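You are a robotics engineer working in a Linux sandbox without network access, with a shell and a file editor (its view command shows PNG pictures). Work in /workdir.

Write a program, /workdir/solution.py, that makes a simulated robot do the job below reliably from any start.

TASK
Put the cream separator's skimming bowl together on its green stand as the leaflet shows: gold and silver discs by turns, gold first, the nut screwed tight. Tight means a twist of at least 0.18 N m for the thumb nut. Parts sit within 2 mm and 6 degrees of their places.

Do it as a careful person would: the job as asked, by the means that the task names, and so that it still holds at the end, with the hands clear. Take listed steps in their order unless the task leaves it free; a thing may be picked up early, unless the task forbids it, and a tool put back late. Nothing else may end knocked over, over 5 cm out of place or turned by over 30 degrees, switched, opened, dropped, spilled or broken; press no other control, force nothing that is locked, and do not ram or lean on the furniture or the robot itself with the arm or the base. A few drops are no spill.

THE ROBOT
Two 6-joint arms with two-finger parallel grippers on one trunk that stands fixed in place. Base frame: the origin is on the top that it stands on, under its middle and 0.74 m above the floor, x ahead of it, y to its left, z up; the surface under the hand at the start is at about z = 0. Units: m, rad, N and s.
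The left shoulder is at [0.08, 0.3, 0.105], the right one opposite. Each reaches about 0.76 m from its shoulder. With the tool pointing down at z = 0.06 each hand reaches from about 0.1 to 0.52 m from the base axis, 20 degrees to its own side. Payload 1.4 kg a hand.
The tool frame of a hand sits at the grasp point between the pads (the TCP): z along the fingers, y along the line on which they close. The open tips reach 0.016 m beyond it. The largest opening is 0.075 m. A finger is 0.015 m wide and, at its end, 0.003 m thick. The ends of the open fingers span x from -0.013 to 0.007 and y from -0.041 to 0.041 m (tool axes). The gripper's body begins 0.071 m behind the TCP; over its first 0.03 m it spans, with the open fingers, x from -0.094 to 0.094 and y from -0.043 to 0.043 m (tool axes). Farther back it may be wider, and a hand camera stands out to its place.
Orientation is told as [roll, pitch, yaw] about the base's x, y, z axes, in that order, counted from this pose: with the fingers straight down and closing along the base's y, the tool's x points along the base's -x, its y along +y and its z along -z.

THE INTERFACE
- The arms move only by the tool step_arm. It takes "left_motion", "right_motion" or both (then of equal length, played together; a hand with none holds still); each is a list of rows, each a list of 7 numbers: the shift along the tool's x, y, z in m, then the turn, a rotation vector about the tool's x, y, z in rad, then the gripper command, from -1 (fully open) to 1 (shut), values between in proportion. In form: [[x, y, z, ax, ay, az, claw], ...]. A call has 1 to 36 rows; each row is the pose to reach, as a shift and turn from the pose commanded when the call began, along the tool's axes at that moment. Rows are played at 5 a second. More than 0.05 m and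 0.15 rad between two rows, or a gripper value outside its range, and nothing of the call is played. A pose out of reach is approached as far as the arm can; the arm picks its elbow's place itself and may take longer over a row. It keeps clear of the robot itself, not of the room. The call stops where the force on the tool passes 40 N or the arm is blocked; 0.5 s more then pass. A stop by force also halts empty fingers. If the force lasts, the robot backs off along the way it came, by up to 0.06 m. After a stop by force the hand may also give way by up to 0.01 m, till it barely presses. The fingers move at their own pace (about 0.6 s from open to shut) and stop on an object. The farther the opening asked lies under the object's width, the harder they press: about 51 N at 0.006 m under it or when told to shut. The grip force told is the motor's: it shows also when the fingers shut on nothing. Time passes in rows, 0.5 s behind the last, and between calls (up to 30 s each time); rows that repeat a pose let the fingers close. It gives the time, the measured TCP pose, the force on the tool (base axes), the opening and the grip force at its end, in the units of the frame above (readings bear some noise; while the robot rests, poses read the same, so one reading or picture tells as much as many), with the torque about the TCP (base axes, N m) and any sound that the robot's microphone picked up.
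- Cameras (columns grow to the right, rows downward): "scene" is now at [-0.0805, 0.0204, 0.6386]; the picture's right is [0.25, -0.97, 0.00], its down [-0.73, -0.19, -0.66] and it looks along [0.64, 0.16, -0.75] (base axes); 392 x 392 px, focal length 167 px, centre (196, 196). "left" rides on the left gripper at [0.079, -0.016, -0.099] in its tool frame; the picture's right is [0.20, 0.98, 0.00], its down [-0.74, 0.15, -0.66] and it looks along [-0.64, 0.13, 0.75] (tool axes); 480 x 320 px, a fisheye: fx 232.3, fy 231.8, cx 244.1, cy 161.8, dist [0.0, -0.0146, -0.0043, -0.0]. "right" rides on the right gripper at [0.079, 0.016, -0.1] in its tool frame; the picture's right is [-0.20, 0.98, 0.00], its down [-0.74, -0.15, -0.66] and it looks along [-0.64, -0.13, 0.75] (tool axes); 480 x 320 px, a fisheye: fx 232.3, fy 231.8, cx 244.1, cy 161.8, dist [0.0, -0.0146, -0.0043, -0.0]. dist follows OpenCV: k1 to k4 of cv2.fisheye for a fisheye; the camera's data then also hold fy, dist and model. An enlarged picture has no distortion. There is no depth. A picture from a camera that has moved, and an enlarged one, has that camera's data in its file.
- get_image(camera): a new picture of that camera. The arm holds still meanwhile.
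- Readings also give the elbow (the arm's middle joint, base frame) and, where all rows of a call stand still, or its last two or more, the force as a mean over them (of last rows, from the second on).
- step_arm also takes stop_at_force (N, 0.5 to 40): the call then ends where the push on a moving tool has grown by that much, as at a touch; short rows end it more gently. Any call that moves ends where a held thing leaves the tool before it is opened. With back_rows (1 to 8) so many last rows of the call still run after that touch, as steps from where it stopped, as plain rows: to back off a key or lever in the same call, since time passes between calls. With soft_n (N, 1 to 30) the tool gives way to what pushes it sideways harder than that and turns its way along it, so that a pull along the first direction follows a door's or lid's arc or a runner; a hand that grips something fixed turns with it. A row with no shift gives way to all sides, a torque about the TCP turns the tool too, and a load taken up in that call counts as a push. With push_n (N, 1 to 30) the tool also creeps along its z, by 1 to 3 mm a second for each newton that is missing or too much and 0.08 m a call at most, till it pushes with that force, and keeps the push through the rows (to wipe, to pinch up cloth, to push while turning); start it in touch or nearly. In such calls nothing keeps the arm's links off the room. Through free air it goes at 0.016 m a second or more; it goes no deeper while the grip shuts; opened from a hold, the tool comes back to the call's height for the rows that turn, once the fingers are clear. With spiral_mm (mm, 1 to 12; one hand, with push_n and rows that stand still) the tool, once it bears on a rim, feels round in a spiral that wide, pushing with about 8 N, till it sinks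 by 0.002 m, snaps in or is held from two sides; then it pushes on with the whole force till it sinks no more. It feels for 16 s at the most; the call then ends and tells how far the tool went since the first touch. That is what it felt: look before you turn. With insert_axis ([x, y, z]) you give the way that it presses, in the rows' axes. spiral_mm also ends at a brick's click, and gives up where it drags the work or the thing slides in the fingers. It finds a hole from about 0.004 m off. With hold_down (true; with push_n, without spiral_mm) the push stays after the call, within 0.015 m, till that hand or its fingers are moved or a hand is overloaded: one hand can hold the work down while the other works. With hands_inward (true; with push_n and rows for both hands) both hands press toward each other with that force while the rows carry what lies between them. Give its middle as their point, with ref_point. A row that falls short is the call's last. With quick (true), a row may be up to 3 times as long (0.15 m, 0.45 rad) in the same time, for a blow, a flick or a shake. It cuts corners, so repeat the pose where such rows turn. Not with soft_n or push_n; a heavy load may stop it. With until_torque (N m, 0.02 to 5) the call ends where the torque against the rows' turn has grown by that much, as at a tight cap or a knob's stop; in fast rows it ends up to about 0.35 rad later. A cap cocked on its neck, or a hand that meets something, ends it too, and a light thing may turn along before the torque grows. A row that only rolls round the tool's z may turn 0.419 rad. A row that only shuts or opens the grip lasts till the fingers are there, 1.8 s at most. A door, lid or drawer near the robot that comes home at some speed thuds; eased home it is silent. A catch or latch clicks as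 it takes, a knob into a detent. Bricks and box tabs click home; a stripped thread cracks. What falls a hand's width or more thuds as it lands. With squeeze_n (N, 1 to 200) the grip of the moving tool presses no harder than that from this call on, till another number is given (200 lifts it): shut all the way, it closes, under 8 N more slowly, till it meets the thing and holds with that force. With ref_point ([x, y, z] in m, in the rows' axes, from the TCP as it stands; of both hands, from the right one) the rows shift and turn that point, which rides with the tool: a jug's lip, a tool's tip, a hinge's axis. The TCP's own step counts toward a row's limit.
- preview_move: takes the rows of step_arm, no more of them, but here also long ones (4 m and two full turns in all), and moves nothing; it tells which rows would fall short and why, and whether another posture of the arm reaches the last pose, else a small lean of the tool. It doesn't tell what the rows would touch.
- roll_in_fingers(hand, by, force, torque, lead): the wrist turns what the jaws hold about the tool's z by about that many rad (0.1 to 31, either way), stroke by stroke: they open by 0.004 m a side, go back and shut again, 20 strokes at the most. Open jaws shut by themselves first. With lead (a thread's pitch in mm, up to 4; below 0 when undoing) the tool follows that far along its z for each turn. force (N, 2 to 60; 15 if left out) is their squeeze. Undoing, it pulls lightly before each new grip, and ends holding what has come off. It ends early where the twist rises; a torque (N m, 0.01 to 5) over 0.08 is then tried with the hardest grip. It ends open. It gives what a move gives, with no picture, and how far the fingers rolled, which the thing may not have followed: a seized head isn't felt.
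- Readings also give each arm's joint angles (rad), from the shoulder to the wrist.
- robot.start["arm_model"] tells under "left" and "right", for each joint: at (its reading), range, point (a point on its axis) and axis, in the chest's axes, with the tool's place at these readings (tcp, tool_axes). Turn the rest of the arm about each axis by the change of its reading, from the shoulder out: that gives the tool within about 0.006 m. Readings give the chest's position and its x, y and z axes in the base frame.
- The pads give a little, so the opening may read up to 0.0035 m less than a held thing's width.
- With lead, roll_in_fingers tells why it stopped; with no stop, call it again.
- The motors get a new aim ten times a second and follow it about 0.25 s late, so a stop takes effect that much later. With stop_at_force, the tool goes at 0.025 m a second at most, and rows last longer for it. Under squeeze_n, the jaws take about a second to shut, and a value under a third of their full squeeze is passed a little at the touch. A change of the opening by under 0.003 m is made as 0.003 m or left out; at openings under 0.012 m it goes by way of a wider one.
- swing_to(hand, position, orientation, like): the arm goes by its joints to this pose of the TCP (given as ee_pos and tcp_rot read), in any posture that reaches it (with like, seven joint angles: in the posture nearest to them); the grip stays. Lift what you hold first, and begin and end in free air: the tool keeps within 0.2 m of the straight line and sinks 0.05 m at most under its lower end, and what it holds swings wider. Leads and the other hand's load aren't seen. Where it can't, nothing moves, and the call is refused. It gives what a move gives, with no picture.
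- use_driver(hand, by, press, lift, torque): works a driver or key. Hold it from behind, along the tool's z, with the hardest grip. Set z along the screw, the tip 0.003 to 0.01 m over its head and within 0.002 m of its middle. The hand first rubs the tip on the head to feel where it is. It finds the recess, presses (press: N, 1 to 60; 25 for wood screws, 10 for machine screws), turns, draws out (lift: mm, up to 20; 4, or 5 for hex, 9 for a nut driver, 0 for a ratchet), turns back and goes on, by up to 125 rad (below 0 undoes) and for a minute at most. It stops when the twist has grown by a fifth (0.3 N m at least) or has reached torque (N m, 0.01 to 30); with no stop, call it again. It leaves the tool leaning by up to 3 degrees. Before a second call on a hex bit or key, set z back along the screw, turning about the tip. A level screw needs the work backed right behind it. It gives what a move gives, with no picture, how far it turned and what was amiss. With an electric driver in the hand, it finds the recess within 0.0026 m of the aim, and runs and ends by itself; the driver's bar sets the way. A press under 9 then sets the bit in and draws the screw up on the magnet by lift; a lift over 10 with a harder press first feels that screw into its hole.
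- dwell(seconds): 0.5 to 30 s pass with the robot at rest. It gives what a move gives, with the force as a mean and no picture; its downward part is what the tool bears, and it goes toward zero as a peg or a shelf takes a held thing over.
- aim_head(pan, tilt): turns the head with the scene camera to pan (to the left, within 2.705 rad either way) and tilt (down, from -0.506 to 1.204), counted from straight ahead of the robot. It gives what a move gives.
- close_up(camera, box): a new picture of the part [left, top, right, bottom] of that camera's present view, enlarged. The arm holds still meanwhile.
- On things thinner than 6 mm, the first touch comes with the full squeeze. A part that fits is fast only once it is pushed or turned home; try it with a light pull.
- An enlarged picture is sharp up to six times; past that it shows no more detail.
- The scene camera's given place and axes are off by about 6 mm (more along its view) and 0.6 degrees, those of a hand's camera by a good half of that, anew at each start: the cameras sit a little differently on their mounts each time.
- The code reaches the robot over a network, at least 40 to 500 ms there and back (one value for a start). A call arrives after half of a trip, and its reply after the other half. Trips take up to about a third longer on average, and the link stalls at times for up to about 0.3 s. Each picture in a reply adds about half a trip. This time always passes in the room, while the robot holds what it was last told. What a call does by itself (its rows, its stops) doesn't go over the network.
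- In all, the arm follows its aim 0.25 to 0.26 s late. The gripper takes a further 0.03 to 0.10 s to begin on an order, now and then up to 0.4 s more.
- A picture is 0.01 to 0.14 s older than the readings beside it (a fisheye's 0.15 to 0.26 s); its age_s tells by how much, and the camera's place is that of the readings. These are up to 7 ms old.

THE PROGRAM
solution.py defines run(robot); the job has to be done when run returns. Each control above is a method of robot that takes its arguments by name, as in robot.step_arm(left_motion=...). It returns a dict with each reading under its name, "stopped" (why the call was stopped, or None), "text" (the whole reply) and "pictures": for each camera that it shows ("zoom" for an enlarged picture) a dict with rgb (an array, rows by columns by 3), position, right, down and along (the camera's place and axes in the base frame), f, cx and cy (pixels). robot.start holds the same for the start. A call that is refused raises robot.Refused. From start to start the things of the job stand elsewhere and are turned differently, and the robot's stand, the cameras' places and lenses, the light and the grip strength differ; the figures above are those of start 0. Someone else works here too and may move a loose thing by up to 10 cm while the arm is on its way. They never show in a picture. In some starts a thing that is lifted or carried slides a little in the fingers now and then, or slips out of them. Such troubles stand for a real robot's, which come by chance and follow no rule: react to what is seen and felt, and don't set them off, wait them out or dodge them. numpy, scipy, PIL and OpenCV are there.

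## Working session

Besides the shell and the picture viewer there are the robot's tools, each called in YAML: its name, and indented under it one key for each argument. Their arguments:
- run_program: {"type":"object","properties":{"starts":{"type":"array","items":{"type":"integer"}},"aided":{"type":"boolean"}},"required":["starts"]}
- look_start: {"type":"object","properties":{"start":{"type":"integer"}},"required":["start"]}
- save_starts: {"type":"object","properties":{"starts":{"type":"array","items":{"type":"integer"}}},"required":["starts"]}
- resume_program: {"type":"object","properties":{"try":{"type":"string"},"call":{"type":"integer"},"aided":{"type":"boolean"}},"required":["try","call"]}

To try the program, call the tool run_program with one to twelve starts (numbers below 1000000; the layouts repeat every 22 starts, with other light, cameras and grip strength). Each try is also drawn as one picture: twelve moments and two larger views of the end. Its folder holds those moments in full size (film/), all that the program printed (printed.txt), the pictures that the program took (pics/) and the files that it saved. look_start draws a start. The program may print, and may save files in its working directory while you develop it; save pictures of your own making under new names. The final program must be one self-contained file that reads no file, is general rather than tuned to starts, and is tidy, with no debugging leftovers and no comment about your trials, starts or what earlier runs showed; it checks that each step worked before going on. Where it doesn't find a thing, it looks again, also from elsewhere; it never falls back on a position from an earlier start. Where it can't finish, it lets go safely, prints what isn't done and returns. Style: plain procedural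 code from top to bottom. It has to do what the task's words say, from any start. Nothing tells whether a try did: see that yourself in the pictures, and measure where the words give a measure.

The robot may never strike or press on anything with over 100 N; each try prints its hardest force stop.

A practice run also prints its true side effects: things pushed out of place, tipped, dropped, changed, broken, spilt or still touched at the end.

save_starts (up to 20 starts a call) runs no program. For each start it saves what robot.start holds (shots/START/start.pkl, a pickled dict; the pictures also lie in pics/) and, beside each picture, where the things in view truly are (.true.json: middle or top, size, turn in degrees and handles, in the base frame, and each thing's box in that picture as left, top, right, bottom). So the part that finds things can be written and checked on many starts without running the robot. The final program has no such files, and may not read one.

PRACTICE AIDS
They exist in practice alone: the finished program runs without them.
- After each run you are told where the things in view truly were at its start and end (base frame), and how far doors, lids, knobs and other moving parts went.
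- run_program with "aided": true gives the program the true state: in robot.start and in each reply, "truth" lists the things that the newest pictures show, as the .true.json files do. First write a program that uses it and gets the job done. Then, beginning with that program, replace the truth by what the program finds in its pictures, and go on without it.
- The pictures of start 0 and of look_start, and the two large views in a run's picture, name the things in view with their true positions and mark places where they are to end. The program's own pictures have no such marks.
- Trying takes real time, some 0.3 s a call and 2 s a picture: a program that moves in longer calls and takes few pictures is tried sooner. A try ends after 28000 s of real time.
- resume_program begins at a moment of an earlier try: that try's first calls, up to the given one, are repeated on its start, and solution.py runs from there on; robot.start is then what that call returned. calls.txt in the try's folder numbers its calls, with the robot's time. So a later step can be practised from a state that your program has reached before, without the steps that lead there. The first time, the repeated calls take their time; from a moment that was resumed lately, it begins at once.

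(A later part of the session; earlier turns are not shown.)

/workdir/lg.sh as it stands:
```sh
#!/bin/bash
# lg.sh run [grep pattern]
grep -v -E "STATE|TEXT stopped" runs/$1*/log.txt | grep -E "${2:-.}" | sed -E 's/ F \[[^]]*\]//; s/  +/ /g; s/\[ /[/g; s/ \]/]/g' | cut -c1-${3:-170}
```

```bash
cd /workdir && ls && ls src && wc -l src/*.py && cat solution.py
```

```text
__pycache__
build.py
cal1.py
cal2.py
cal3.py
cal4.py
cal5.py
cal6.py
cal7.py
core.py
dev.py
devtools.py
final.py
kin.py
lagan.py
lg.sh
pics
runs
shots
show.py
solution.py
src
start0
tmp
tools_m.py
vis.py
a_head.py
b_geom.py
c_vis.py
d_look.py
e_survey.py
f_plan.py
g_steps.py
   57 src/a_head.py
  191 src/b_geom.py
  158 src/c_vis.py
  106 src/d_look.py
   22 src/e_survey.py
  127 src/f_plan.py
  207 src/g_steps.py
  868 total
import sys; sys.path.insert(0,'/workdir')
from devtools import *
import traceback
def tr(robot,arm,tag):
    robot.close_up(camera=arm['hand'],box=[150,20,340,240])
    t={o['name']:o for o in robot.truth};n=t.get('thumb nut',{});s=t.get('bowl stand',{});h=arm['hand']
    robot.say(tag,'nut',n.get('foot_top_z'),n.get('yaw'),'stand',s.get('yaw'),'hood',t.get('bowl hood',{}).get('yaw'),'w%.1f g%.0f'%(arm['width']*1e3,arm['force']),'T',robot.last[h+'_wrist_torque'],'lag',np.round((joints_for(h,arm['aim'])-arm['joints'])*1e3)[3:],'yaw%.1f'%np.degrees(np.arctan2(-tool_pose(arm)[0,1],tool_pose(arm)[1,1])))
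def tighten(robot):
    S,arm,held,ys,h=pickle.load(open('/workdir/runs/013_start2/state148.pkl','rb'));up=arm['stand']
    y=np.arctan2(-tool_pose(arm)[0,1],tool_pose(arm)[1,1]);tr(robot,arm,'begin')
    for sq,n in((12,6),(25,6),(60,8)):
        set_fingers(robot,arm,0.,squeeze_n=sq);tr(robot,arm,f'squeeze {sq}')
        y=np.arctan2(-tool_pose(arm)[0,1],tool_pose(arm)[1,1])
        for k in range(n):
            y-=.035;move(robot,arm,[placing_pose(held,up,y,.108)]);tr(robot,arm,'turn')
def flat(robot):
    s=which_layout(robot);S=scene_from_truth(truth_of(s));S['placed']=[]
    h='left' if s==12 else 'right';a=make_arm(robot,h)
    o=make_arm(robot,'right' if s==12 else 'left');move(robot,o,[raised(o,tool_pose(o),.17),rest_pose(o['hand'])])
    move(robot,a,[make_pose([.25,.25*SIDE[h],.17],tool_axes(0,.1))]*2);robot.say(find_fingertips(robot,a))
    p=[p for p in S['parts'] if p['kind']=='disc' and tilt_of(p)<.01 and p['foot'][2]<.004][0]
    yaw=outward_yaw(a,p['foot'])+(0 if s==12 else .5);found=p;first=True
    for lean,sq,press in[(5,20,3),(20,20,3),(30,20,3),(40,20,3),(20,6,3),(30,6,3),(40,6,3),(12,20,3),(20,12,7),(30,12,7),(25,3,3),(25,45,3)]:
        g=(yaw,np.radians(lean),0.,0);a['opening']=.065;a['lag']=USUAL_LAG
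        if first: travel(robot,a,shifted(grip_pose(found,g),UP*.045));found=sight_part(robot,a,S,p,found,.025);first=False
        for i in range(2):
            settle_at(robot,a,shifted(grip_pose(found,g),UP*.012));found=sight_part(robot,a,S,p,found,.012)
        goal=shifted(grip_pose(found,g),-UP*press*1e-3)
        move(robot,a,upright_line(tool_pose(a),goal,.006))
        set_fingers(robot,a,0.,squeeze_n=sq);w=a['width'];f=a['force'];here=tool_pose(a);held=moved(np.linalg.inv(here),found);held['foot'][1]=0
        up=shifted(here,UP*.025);ok=move(robot,a,upright_line(here,up,.012))
        v=look(robot,a,[moved(tool_pose(a),held)]);b=find_body(v,moved(tool_pose(a),held),(),.005);robot.trace('up',a,v,[b])
        depth=(carried(tool_pose(a),CORNER)-b['foot'])@b['axis'];w2=a['width']
        ok2=ok and move(robot,a,[shifted(up,[.02,0,.01]),shifted(up,[-.02,0,0]),shifted(up,[0,.02,.01]),up,up,up])
        robot.say('RESULT',lean,sq,press,'w %.1f %.1f %.1f f%.0f'%(w*1e3,w2*1e3,a['width']*1e3,f),ok,ok2,'tip over foot %.1f'%(depth*1e3),'score %.2f tilt %.1f'%(b['score'],np.degrees(tilt_of(b))))
        if ok2: move(robot,a,upright_line(up,shifted(here,UP*.002),.012))
        set_fingers(robot,a,.065);move(robot,a,[shifted(here,UP*.025)])
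def run(robot):
    spy=Spy(robot)
    try: tighten(spy) if 'arm_model' not in robot.start or robot.start.get('clock',1)>0 else flat(spy)
    except Exception: spy.say(traceback.format_exc())
    spy.save()
```

```bash
cd /workdir && ./lg.sh 014_start9 "RESULT|Error|STOP|REACH"; ./lg.sh 014_start12 "RESULT|Error|STOP|REACH"; echo; cat runs/015_start2/log.txt | tail -20; cat runs/015_start2/printed.txt | tail
```

```text
[14 25.2] RESULT 5 20 3 w 52.2 52.0 52.0 f17 True True tip over foot 1.3 score 0.70 tilt 0.4
[26 44.6] RESULT 20 20 3 w 51.6 51.6 51.6 f17 True True tip over foot 1.6 score 0.72 tilt 0.5
[38 63.5] RESULT 30 20 3 w 51.2 51.2 51.2 f16 True True tip over foot 1.5 score 0.74 tilt 0.6
[50 82.5] RESULT 40 20 3 w 51.2 51.2 51.2 f16 True True tip over foot 1.5 score 0.83 tilt 0.9
[62 105.2] RESULT 20 6 3 w 59.6 45.8 0.0 f5 True True tip over foot -6.5 score 0.11 tilt 1.4
[74 130.2] RESULT 30 6 3 w 0.0 0.0 0.0 f32 True True tip over foot -2.2 score 0.17 tilt 3.9
TypeError: 'NoneType' object is not subscriptable
[14 23.4] RESULT 5 20 3 w 52.5 52.5 52.5 f16 True True tip over foot 1.1 score 0.71 tilt 0.3
[26 40.8] RESULT 20 20 3 w 52.2 52.2 51.8 f17 True True tip over foot 1.3 score 0.71 tilt 0.3
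[38 58.1] RESULT 30 20 3 w 51.1 51.1 51.1 f18 True True tip over foot 0.8 score 0.69 tilt 1.2
[50 75.7] RESULT 40 20 3 w 51.1 51.1 51.1 f19 True True tip over foot 1.3 score 0.80 tilt 0.6
[62 95.0] RESULT 20 6 3 w 51.8 51.8 51.8 f5 True True tip over foot 1.4 score 0.72 tilt 0.3
[74 116.3] RESULT 30 6 3 w 62.5 48.8 0.0 f5 True True tip over foot -2.1 score 0.14 tilt 1.7
TypeError: 'NoneType' object is not subscriptable

[0 332.7] Traceback (most recent call last):
  File "solution.py", line 40, in run
    try: tighten(spy) if 'arm_model' not in robot.start or robot.start.get('clock',1)>0 else flat(spy)
         ~~~~~~~^^^^^
  File "solution.py", line 9, in tighten
    S,arm,held,ys,h=pickle.load(open('/workdir/runs/013_start2/state148.pkl','rb'));up=arm['stand']
    ^^^^^^^^^^^^^^^
ValueError: not enough values to unpack (expected 5, got 2)

[0 332.7] cpu 0.0
```

```bash
cd /workdir && cat src/a_head.py src/b_geom.py src/c_vis.py
```

```text
"""Puts the cream separator's skimming bowl together on its stand.

Every part is a body of revolution. Its profile is laid on the edges in the pictures: in the head's to learn what
lies where, in a hand's to bring the fingers to a part and the part onto the spindle.
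"""
import itertools

import cv2
import numpy as np
from scipy.optimize import least_squares
from scipy.spatial import ConvexHull
from scipy.spatial.transform import Rotation

UP = np.array([0.0, 0.0, 1.0])

# Profiles from the foot upward: radius and height in mm, and how clearly that circle shows as an edge.
PROFILES = {
    "disc": [(0, 0, 0), (27, 0, 1), (27, 2, 1), (15, 14, .5), (13.5, 14, .5), (13.5, 15.6, .7), (11, 15.6, 1),
             (11, 5, 0), (0, 5, 0)],
    "divider": [(0, 0, 0), (27, 0, 1), (27, 2, 1), (15, 14, .5), (13.5, 14, .5), (13.5, 30, 1), (11, 30, 1),
                (11, 5, 0), (0, 5, 0)],
    "distributor": [(0, 0, 0), (24.5, 0, .5), (24.5, 1.5, 1), (13.2, 13.2, .7), (13.2, 14.8, .7), (10.5, 14.8, .7),
                    (10.5, 53.9, 1), (8.4, 57.9, 1), (6.4, 57.9, 1), (6.4, 5, 0), (0, 5, 0)],
    "hood": [(0, 0, 0), (31.5, 0, 1), (31.5, 38, 1), (17.5, 52, 1), (17.5, 66, 1), (16.5, 67, 1), (6.5, 67, 1),
             (6.5, 40, 0), (0, 40, 0)],
    "nut": [(0, 0, 0), (13.2, 0, .3), (14.7, 1.5, .5), (14.7, 12.4, .5), (13.2, 14, 1), (6.15, 14, 1), (6.15, 1, 0),
            (0, 1, 0)],
    "ring": [(28.1, 0, 1), (31.2, 0, 1), (32, .8, 1), (32, 4.2, 1), (31.2, 5, .5), (28.1, 5, .5), (27.3, 4.2, 1),
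             (27.3, .8, 1), (28.1, 0, 0)],
    "peg": [(0, 0, 0), (13, 0, 1), (13, 22, 1), (9.8, 22, .5), (9.8, 26, .3), (6.5, 30, 1), (0, 30, 0)],
    "stand": [(0, 31, 0), (36, 31, 1), (36, 44, 1), (33.2, 44, 1), (32.4, 36, .5), (26.4, 36, .5), (24.5, 41, 1),
              (5.95, 41, 1), (5.95, 107, .3), (5.95, 118.2, 0), (4.9, 121, 1), (0, 121, 0)],
}
SPINDLE_TOP = 0.121
BOARD_TOP = 0.008

# The arms: which side each stands on, the wrist in the tool's frame, and the joints' ranges.
SIDE = {"left": 1, "right": -1}
WRIST = np.array([-0.044, 0, -0.1663])
LOWEST = np.array([-2.5, -1.536, 0.4, -1.536, -1.536, -2.059])
HIGHEST = np.array([2.5, 2.059, 3.054, 1.536, 1.536, 2.059])
FINGERS_DOWN = np.diag([-1.0, 1.0, -1.0])
WIDEST = 0.075

# The wrist's joints follow later than the others and are led by this part of a row. A fine move ends by turning the
# joints through their play, always the same way: by a short drop, and by these angles, which leave the tips in place.
WRIST_LEAD = np.array([0, 0, 0, 0.45, 0.45, 0.45])
PLAY = np.array([0.012, 0, 0, 0, 0.035, 0.035])
USUAL_LAG = np.array([0.001, 0, 0, -0.009, 0.007, 0.007])

# A finger in the tool's frame (mm): the outline of its tip as x, thickness, z, and its sections as z, x from, x to,
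# thickness. The corner is the point of the tip that is lowest when the tool leans outward.
FINGERTIP = np.array([(-19.46, 0, 0), (-5.95, 0, 15.28), (-4.79, 0, 16), (5, 0, 16), (6.07, 1.87, 15.67),
                      (5.9, 2.82, 14.99), (5.7, 7.37, -10)])
FINGER = np.array([(16, -5, 6, 2.8), (8, -13, 6, 4.2), (0, -19.5, 6, 5.6), (-10, -28, 6, 8), (-20, -37, 6, 12),
                   (-30, -46, 6, 16), (-44, -58, 6, 22), (-58, -70, 6, 27)])
CORNER = np.array([0.0055, 0.0, 0.016])


# ---------------------------------------------------------------- geometry

def unit(v):
    return v / np.linalg.norm(v, axis=-1, keepdims=True)


def turn(rotvec):
    return Rotation.from_rotvec(rotvec).as_matrix()


def turn_about(index, angle):
    """A turn about the x, y or z axis."""
    axes = np.eye(3)
    i, j = (index + 1) % 3, (index + 2) % 3
    axes[i, i] = axes[j, j] = np.cos(angle)
    axes[j, i], axes[i, j] = np.sin(angle), -np.sin(angle)
    return axes


def frame_about(axis, toward):
    """Axes whose z is axis and whose x points as nearly as possible along toward."""
    y = unit(np.cross(axis, toward))
    return np.column_stack([np.cross(y, axis), y, axis])


def make_pose(place, axes):
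    pose = np.eye(4)
    pose[:3, :3], pose[:3, 3] = axes, place
    return pose


def shifted(pose, shift):
    return make_pose(pose[:3, 3] + shift, pose[:3, :3])


def step_between(start, end):
    """The shift and the turn from one pose to another, along the first one's axes."""
    step = np.linalg.inv(start) @ end
    return np.r_[step[:3, 3], Rotation.from_matrix(step[:3, :3]).as_rotvec()]


def carried(pose, points):
    return points @ pose[:3, :3].T + pose[:3, 3]


def make_body(kind, foot, axis=UP):
    return {"kind": kind, "shape": PROFILES[kind], "foot": np.array(foot, float), "axis": axis}


def moved(pose, body):
    return dict(body, foot=carried(pose, body["foot"]), axis=pose[:3, :3] @ body["axis"])


def tilt_of(body):
    return np.arccos(min(1.0, body["axis"][2]))


def surface_points(body, count=12):
    """Points on the circles of the body's profile."""
    angles = np.arange(count) * 2 * np.pi / count
    points = [(r * np.cos(a), r * np.sin(a), z) for r, z, weight in body["shape"] if weight > 0 for a in angles]
    return np.array(points) * 1e-3 @ frame_about(body["axis"], [1, 0.01, 0]).T + body["foot"]


# ---------------------------------------------------------------- the arms

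def joints_for(hand, pose):
    """The six joint angles that put the tool at this pose; not numbers where it is too far away."""
    wrist = carried(pose, WRIST) - [0.06, 0.3 * SIDE[hand], 0.105]
    base = np.arctan2(wrist[1], wrist[0])
    axes = turn_about(2, -base) @ pose[:3, :3]
    pitch = np.arctan2(axes[0, 2], axes[2, 2]) % (2 * np.pi)
    far, high = np.hypot(wrist[0], wrist[1]) - 0.074 * np.sin(pitch) - 0.02, wrist[2] - 0.074 * np.cos(pitch)
    cos = (far ** 2 + high ** 2 - 0.264 ** 2 - 0.2522 ** 2) / (2 * 0.264 * 0.2522)
    bend = np.arccos(cos) if abs(cos) <= 1 else np.nan
    shoulder = np.arctan2(far, high) - np.arctan2(0.2522 * np.sin(bend), 0.264 + 0.2522 * cos)
    return np.array([base, shoulder, bend + 0.24, pitch - shoulder - bend - 0.24, -np.arcsin(axes[1, 2]),
                     np.arctan2(axes[1, 0], axes[1, 1])])


def pose_at(hand, joints):
    base, shoulder, elbow, wrist, side, roll = joints
    angles = np.array([shoulder, shoulder + elbow - 0.24, shoulder + elbow + wrist])
    far, high = 0.02 + np.sin(angles) @ [0.264, 0.2522, 0.074], np.cos(angles) @ [0.264, 0.2522, 0.074]
    axes = turn_about(2, base) @ turn_about(1, angles[2]) @ turn_about(0, side) @ turn_about(2, roll)
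    return make_pose([0.06 + far * np.cos(base), 0.3 * SIDE[hand] + far * np.sin(base), 0.105 + high] - axes @ WRIST, axes)


def tool_axes(yaw, lean):
    """The fingers leaning away from the camera's side, and closing along a level line."""
    return turn_about(2, yaw) @ turn_about(1, -lean) @ FINGERS_DOWN


def motor_joints(arm, pose):
    return joints_for(arm["hand"], pose) - arm["offsets"]


def tool_pose(arm):
    """Where the tool is: the motors' reading, corrected by what the hand's camera has shown of their error."""
    return pose_at(arm["hand"], arm["joints"] + arm["offsets"])


def joint_room(arm, pose):
    """How far the joints stay from their ends, and the camera from the arms' bases; below zero out of reach."""
    joints, camera = motor_joints(arm, pose), carried(pose, arm["mount"][:3, 3])
    apart = np.linalg.norm([camera[0] - 0.06, abs(camera[1]) - 0.3, max(0.0, camera[2] - 0.13)])
    return min(np.nan_to_num(np.minimum(joints - LOWEST, HIGHEST - joints), nan=-1.0).min(), 5 * (apart - 0.11))


def read_pose(reply, hand):
    return make_pose(reply[hand + "_ee_pos"], Rotation.from_euler("xyz", reply[hand + "_tcp_rot"]).as_matrix() @ FINGERS_DOWN)


def camera_pose(picture):
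    return make_pose(picture["position"], np.column_stack([picture["right"], picture["down"], picture["along"]]))


def make_arm(robot, hand):
    pose, picture = read_pose(robot.start, hand), robot.start["pictures"][hand]
    mount = np.linalg.inv(pose) @ camera_pose(picture)
    return {"hand": hand, "joints": joints_for(hand, pose), "aim": pose, "offsets": np.zeros(6), "sightings": [],
            "given_mount": mount, "mount": mount, "lens": (picture["f"], np.array([picture["cx"], picture["cy"]])),
            "lag": USUAL_LAG, "settled": False,
            "opening": WIDEST, "width": robot.start[hand + "_gripper_width"], "force": 0.0}


def take_readings(arm, reply):
    hand = arm["hand"]
    arm["joints"] = joints_for(hand, read_pose(reply, hand))
    arm["width"], arm["force"] = reply[hand + "_gripper_width"], reply[hand + "_gripper_force"]
    if reply["stopped"] or "out of reach" in reply["text"]:
        arm["aim"] = read_pose(reply, hand)


def small_steps(hand, path, stride):
    """The path through these joint angles, cut into steps that the tool can take in one row."""
    steps = [path[0]]
    for start, end in zip(path, path[1:]):
        for count in range(1, 100):
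            leg = np.linspace(start, end, count + 1)
            sizes = np.array([step_between(pose_at(hand, a), pose_at(hand, b)) for a, b in zip(leg, leg[1:])])
            if np.linalg.norm(sizes[:, :3], axis=1).max() < stride and np.linalg.norm(sizes[:, 3:], axis=1).max() < 3 * stride:
                break
        steps += list(leg[1:])
    return np.array(steps)


def play_rows(robot, arm, path, **options):
    """Aims the motors at these joint angles, one after the other; tells whether that ran to its end."""
    hand, arm["settled"] = arm["hand"], False
    for first in range(0, len(path), 36):
        poses = [pose_at(hand, joints) for joints in path[first:first + 36]]
        rows = [[*step_between(arm["aim"], pose), 1 - 2 * arm["opening"] / WIDEST] for pose in poses]
        reply = robot.step_arm(**{hand + "_motion": rows}, **options)
        arm["aim"] = poses[-1]
        take_readings(arm, reply)
        if reply["stopped"] or "out of reach" in reply["text"]:
            return False
    return True


def move_joints(robot, arm, goals, stride=0.04, **options):
    path = small_steps(arm["hand"], [joints_for(arm["hand"], arm["aim"])] + [goal + arm["lag"] for goal in goals], stride)
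    path = np.vstack([path, path[-1], path[-1]])
    path[1:-1] += WRIST_LEAD * (path[2:] - path[:-2]) / 2
    return play_rows(robot, arm, small_steps(arm["hand"], path[:-1], 0.049)[1:], **options)


def move(robot, arm, poses, stride=0.04, **options):
    return move_joints(robot, arm, [motor_joints(arm, pose) for pose in poses], stride, **options)


def settle_at(robot, arm, goal, through=()):
    """Comes to rest at the goal, with every joint at the same end of its play as always."""
    above = motor_joints(arm, shifted(goal, 0.007 * UP)) - PLAY
    goals = [motor_joints(arm, pose) for pose in through] + [above, above] + [motor_joints(arm, goal)] * 2
    arm["settled"] = move_joints(robot, arm, goals)
    return arm["settled"]


def set_fingers(robot, arm, opening, **options):
    arm["opening"] = opening
    return play_rows(robot, arm, [joints_for(arm["hand"], arm["aim"])], **options)


def upright_line(start, end, step):
    """Poses that go straight up or down to the end from the start's height."""
    count = int(abs(end[2, 3] - start[2, 3]) / step) + 1
    return [shifted(end, UP * (start[2, 3] - end[2, 3]) * (1 - (k + 1) / count)) for k in range(count)]


# ---------------------------------------------------------------- laying a profile on a picture

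def hidden_by(body, points, eye):
    """Which points the body hides from the eye."""
    axes = frame_about(body["axis"], eye - body["foot"])
    p = (points - body["foot"]) @ axes * 1e3
    d = unit((eye - points) @ axes)
    shape = np.array(body["shape"])
    (r0, z0), (r1, z1) = shape[:-1, :2].T, shape[1:, :2].T
    nr, nz = z1 - z0, r0 - r1
    k = nr * r0 + nz * z0 - nz * p[:, 2:]
    m = nz * d[:, 2:]
    a = nr ** 2 * (d[:, :1] ** 2 + d[:, 1:2] ** 2) - m * m
    b = nr ** 2 * (p[:, :1] * d[:, :1] + p[:, 1:2] * d[:, 1:2]) + k * m
    c = nr ** 2 * (p[:, :1] ** 2 + p[:, 1:2] ** 2) - k * k
    square = np.where(nr == 0, 0.0, b * b - a * c)
    hidden = np.zeros(len(points), bool)
    for sign in (-1, 1):
        t = (-b + sign * np.sqrt(np.abs(square))) / (a + 1e-12)
        r = np.hypot(p[:, :1] + t * d[:, :1], p[:, 1:2] + t * d[:, 1:2])
        along = ((r - r0) * (r1 - r0) + (p[:, 2:] + t * d[:, 2:] - z0) * nr) / (nr ** 2 + nz ** 2)
        hidden |= ((square >= 0) & (t > 0.4) & (along >= 0) & (along <= 1) & ((k - m * t) * nr >= 0)).any(axis=1)
    return hidden


def outline(body, eye, spacing=2.0):
    """The body's visible edges: points, their directions, weights and places in the profile."""
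    axes = frame_about(body["axis"], eye - body["foot"])
    far, _, high = (eye - body["foot"]) @ axes * 1e3
    shape = np.array(body["shape"], float)
    rows = []
    for i, (r, z, weight) in enumerate(shape):
        if weight > 0:
            n = max(12, int(2 * np.pi * r / spacing))
            a = (np.arange(n) + 0.5) * 2 * np.pi / n
            rows.append(np.column_stack([r * np.cos(a), r * np.sin(a), 0 * a + z, -np.sin(a), np.cos(a), 0 * a, 0 * a + weight, 0 * a + i]))
    for i, ((r0, z0, _), (r1, z1, _)) in enumerate(zip(shape, shape[1:])):
        if not z1 > z0:
            continue
        n = int(np.hypot(r1 - r0, z1 - z0) / spacing)
        cos = (r0 - (r0 - r1) * (high - z0) / (z1 - z0)) / max(far, 1e-6)
        if abs(cos) < 1 and n > 0:
            s = (np.arange(n) + 0.5) / n
            r = r0 + s * (r1 - r0) + 0.01
            for sin in (np.sqrt(1 - cos * cos), -np.sqrt(1 - cos * cos)):
                way = unit(np.array([(r1 - r0) * cos, (r1 - r0) * sin, z1 - z0]))
                rows.append(np.column_stack([r * cos, r * sin, z0 + s * (z1 - z0), np.tile(way, (n, 1)), 0 * s + 1, i + s]))
    rows = np.vstack(rows)
    points = rows[:, :3] @ axes.T * 1e-3 + body["foot"]
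    seen = ~hidden_by(body, points, eye)
    return points[seen], rows[seen, 3:6] @ axes.T, rows[seen, 6], rows[seen, 7]


def make_view(pic, camera):
    """A close-up with its camera's place, made ready for edge searches."""
    tone = np.sqrt(pic["rgb"].astype(np.float32) / 255 + 0.01)
    return {"rgb": pic["rgb"], "tone": cv2.GaussianBlur(tone, (0, 0), 0.7), "f": pic["f"],
            "centre": np.array([pic["cx"], pic["cy"]]) - 0.5, "eye": camera[:3, 3], "axes": camera[:3, :3],
            "free": np.ones(tone.shape[:2], bool)}


def project(view, points):
    v = (points - view["eye"]) @ view["axes"]
    return v[..., :2] / np.maximum(v[..., 2:], 1e-3) * view["f"] + view["centre"]


def edges_in_view(view, body, others=(), spacing=2.0):
    points, ways, weights, places = outline(body, view["eye"], spacing)
    pixels = project(view, points)
    keep = ((pixels > 3) & (pixels < np.array(view["free"].shape[::-1]) - 4)).all(axis=1)
    keep[keep] = view["free"][pixels[keep, 1].astype(int), pixels[keep, 0].astype(int)]
    for other in others:
        keep &= ~hidden_by(other, points, view["eye"])
    points, pixels = points[keep], pixels[keep]
    tangents = unit(project(view, points + 1e-4 * ways[keep]) - pixels)
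    return points, pixels, tangents[:, ::-1] * [1, -1], weights[keep], places[keep]


def edge_peaks(view, pixels, normals, reach):
    """Offsets and strengths of the picture's edges along each normal."""
    steps = np.arange(-reach - 2, reach + 3, dtype=np.float32)
    line = pixels[:, None] + steps[:, None] * normals[:, None]
    side = normals[:, None, ::-1] * [1, -1]
    tone = sum(cv2.remap(view["tone"], (line + s * side).astype(np.float32), None, cv2.INTER_LINEAR, borderMode=cv2.BORDER_REPLICATE)
               for s in (-2, 0, 2)) / 3
    slope = np.linalg.norm(tone[:, 2:] - tone[:, :-2], axis=2)
    before, here, after = slope[:, :-2], slope[:, 1:-1], slope[:, 2:]
    peak = (here > before) & (here >= after)
    offsets = steps[2:-2] + np.where(peak, 0.5 * (before - after) / np.minimum(before - 2 * here + after, -1e-9), 0)
    return offsets, peak * here ** 2 / (here ** 2 + 0.04 ** 2)


def pixel_slopes(view, points, normals):
    """How far each edge moves along its normal (pixels) for each metre that its point moves."""
    v = (points - view["eye"]) @ view["axes"]
    g = np.column_stack([normals, -(normals * v[:, :2]).sum(axis=1) / v[:, 2]]) * view["f"] / v[:, 2:]
    return g @ view["axes"].T


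def fit_body(view, body, others=(), blur=6.0, shift=0.02, tilt=0.15, spacing=2.0):
    """The pose near the given one that lays the body's edges on the picture's, with a score from 0 to 1."""
    first, body = body, dict(body, score=0.0)
    prior = np.diag([shift ** -2] * 3 + [tilt ** -2] * 3)
    for sigma in (blur, blur / 2.5, 1.2):
        points, pixels, normals, weights, _ = edges_in_view(view, body, others, spacing)
        if len(points) < 20:
            return body
        offsets, strengths = edge_peaks(view, pixels, normals, int(2.5 * sigma) + 2)
        g = pixel_slopes(view, points, normals)
        slopes = np.hstack([g, np.cross(points - body["foot"], g)])
        gone = np.r_[body["foot"] - first["foot"], np.cross(first["axis"], body["axis"])]
        step = np.zeros(6)
        for s in sigma * np.array([1, 1, 0.85, 0.7, 0.6, 0.6]):
            match = strengths * np.exp(-0.5 * ((offsets - (slopes @ step)[:, None]) / s) ** 2)
            share = match * (weights / (match.sum(axis=1) + 0.15))[:, None] / (8 * s * s)
            info = slopes.T @ (slopes * share.sum(axis=1)[:, None]) + prior
            step = np.linalg.solve(info, slopes.T @ (share * offsets).sum(axis=1) - prior @ gone)
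        body["foot"] = body["foot"] + step[:3]
        body["axis"] = turn(step[3:]) @ body["axis"]
    match = strengths * np.exp(-0.5 * ((offsets - (slopes @ step)[:, None]) / 1.0) ** 2)
    body["score"] = float(weights @ match.max(axis=1) / weights.sum())
    body["seen"] = float(weights.sum() * spacing)
    body["info"] = info
    return body


def direction_maps(view, shrink):
    """For eight directions, how much each pixel of the shrunk picture looks like an edge across it."""
    if shrink not in view:
        small = cv2.resize(view["tone"], None, fx=1 / shrink, fy=1 / shrink, interpolation=cv2.INTER_AREA)
        gx, gy = cv2.Sobel(small, cv2.CV_32F, 1, 0) / 4, cv2.Sobel(small, cv2.CV_32F, 0, 1) / 4
        xx, xy, yy = (gx * gx).sum(axis=2), (gx * gy).sum(axis=2), (gy * gy).sum(axis=2)
        maps = []
        for a in np.arange(8) * np.pi / 8:
            across = np.cos(a) ** 2 * xx + np.sin(2 * a) * xy + np.sin(a) ** 2 * yy
            maps.append(cv2.GaussianBlur((across / (xx + yy + 1e-9)) ** 3 * across / (across + 0.06 ** 2), (0, 0), 0.7))
        view[shrink] = np.array(maps, np.float32)
    return view[shrink]


def likely_shifts(view, body, others, reach, count):
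    """The best few guesses of the body's pose, shifted across the view by up to reach."""
    depth = (body["foot"] - view["eye"]) @ view["axes"][:, 2]
    scale = view["f"] / depth
    shrink = max(1, int(round(scale * 0.0011)))
    n = int(reach * scale / shrink) + 1
    maps = np.pad(direction_maps(view, shrink), ((0, 0), (n, n + 1), (n, n + 1)))
    _, pixels, normals, weights, _ = edges_in_view(view, body, others, 3.0)
    bins = np.round(np.arctan2(normals[:, 1], normals[:, 0]) * 8 / np.pi).astype(int) % 8
    total = np.zeros((2 * n + 1, 2 * n + 1), np.float32)
    for (u, v), k, weight in zip(((pixels + 0.5) / shrink).astype(int), bins, weights):
        total += weight * maps[k, v:v + 2 * n + 1, u:u + 2 * n + 1]
    rows, cols = np.nonzero(total == cv2.dilate(total, np.ones((5, 5), np.uint8)))
    best = np.argsort(-total[rows, cols])[:count]
    return [dict(body, foot=body["foot"] + view["axes"][:, :2] @ [cols[i] - n, rows[i] - n] * shrink / scale,
                 rough=total[rows[i], cols[i]] / max(weights.sum(), 1)) for i in best]
```

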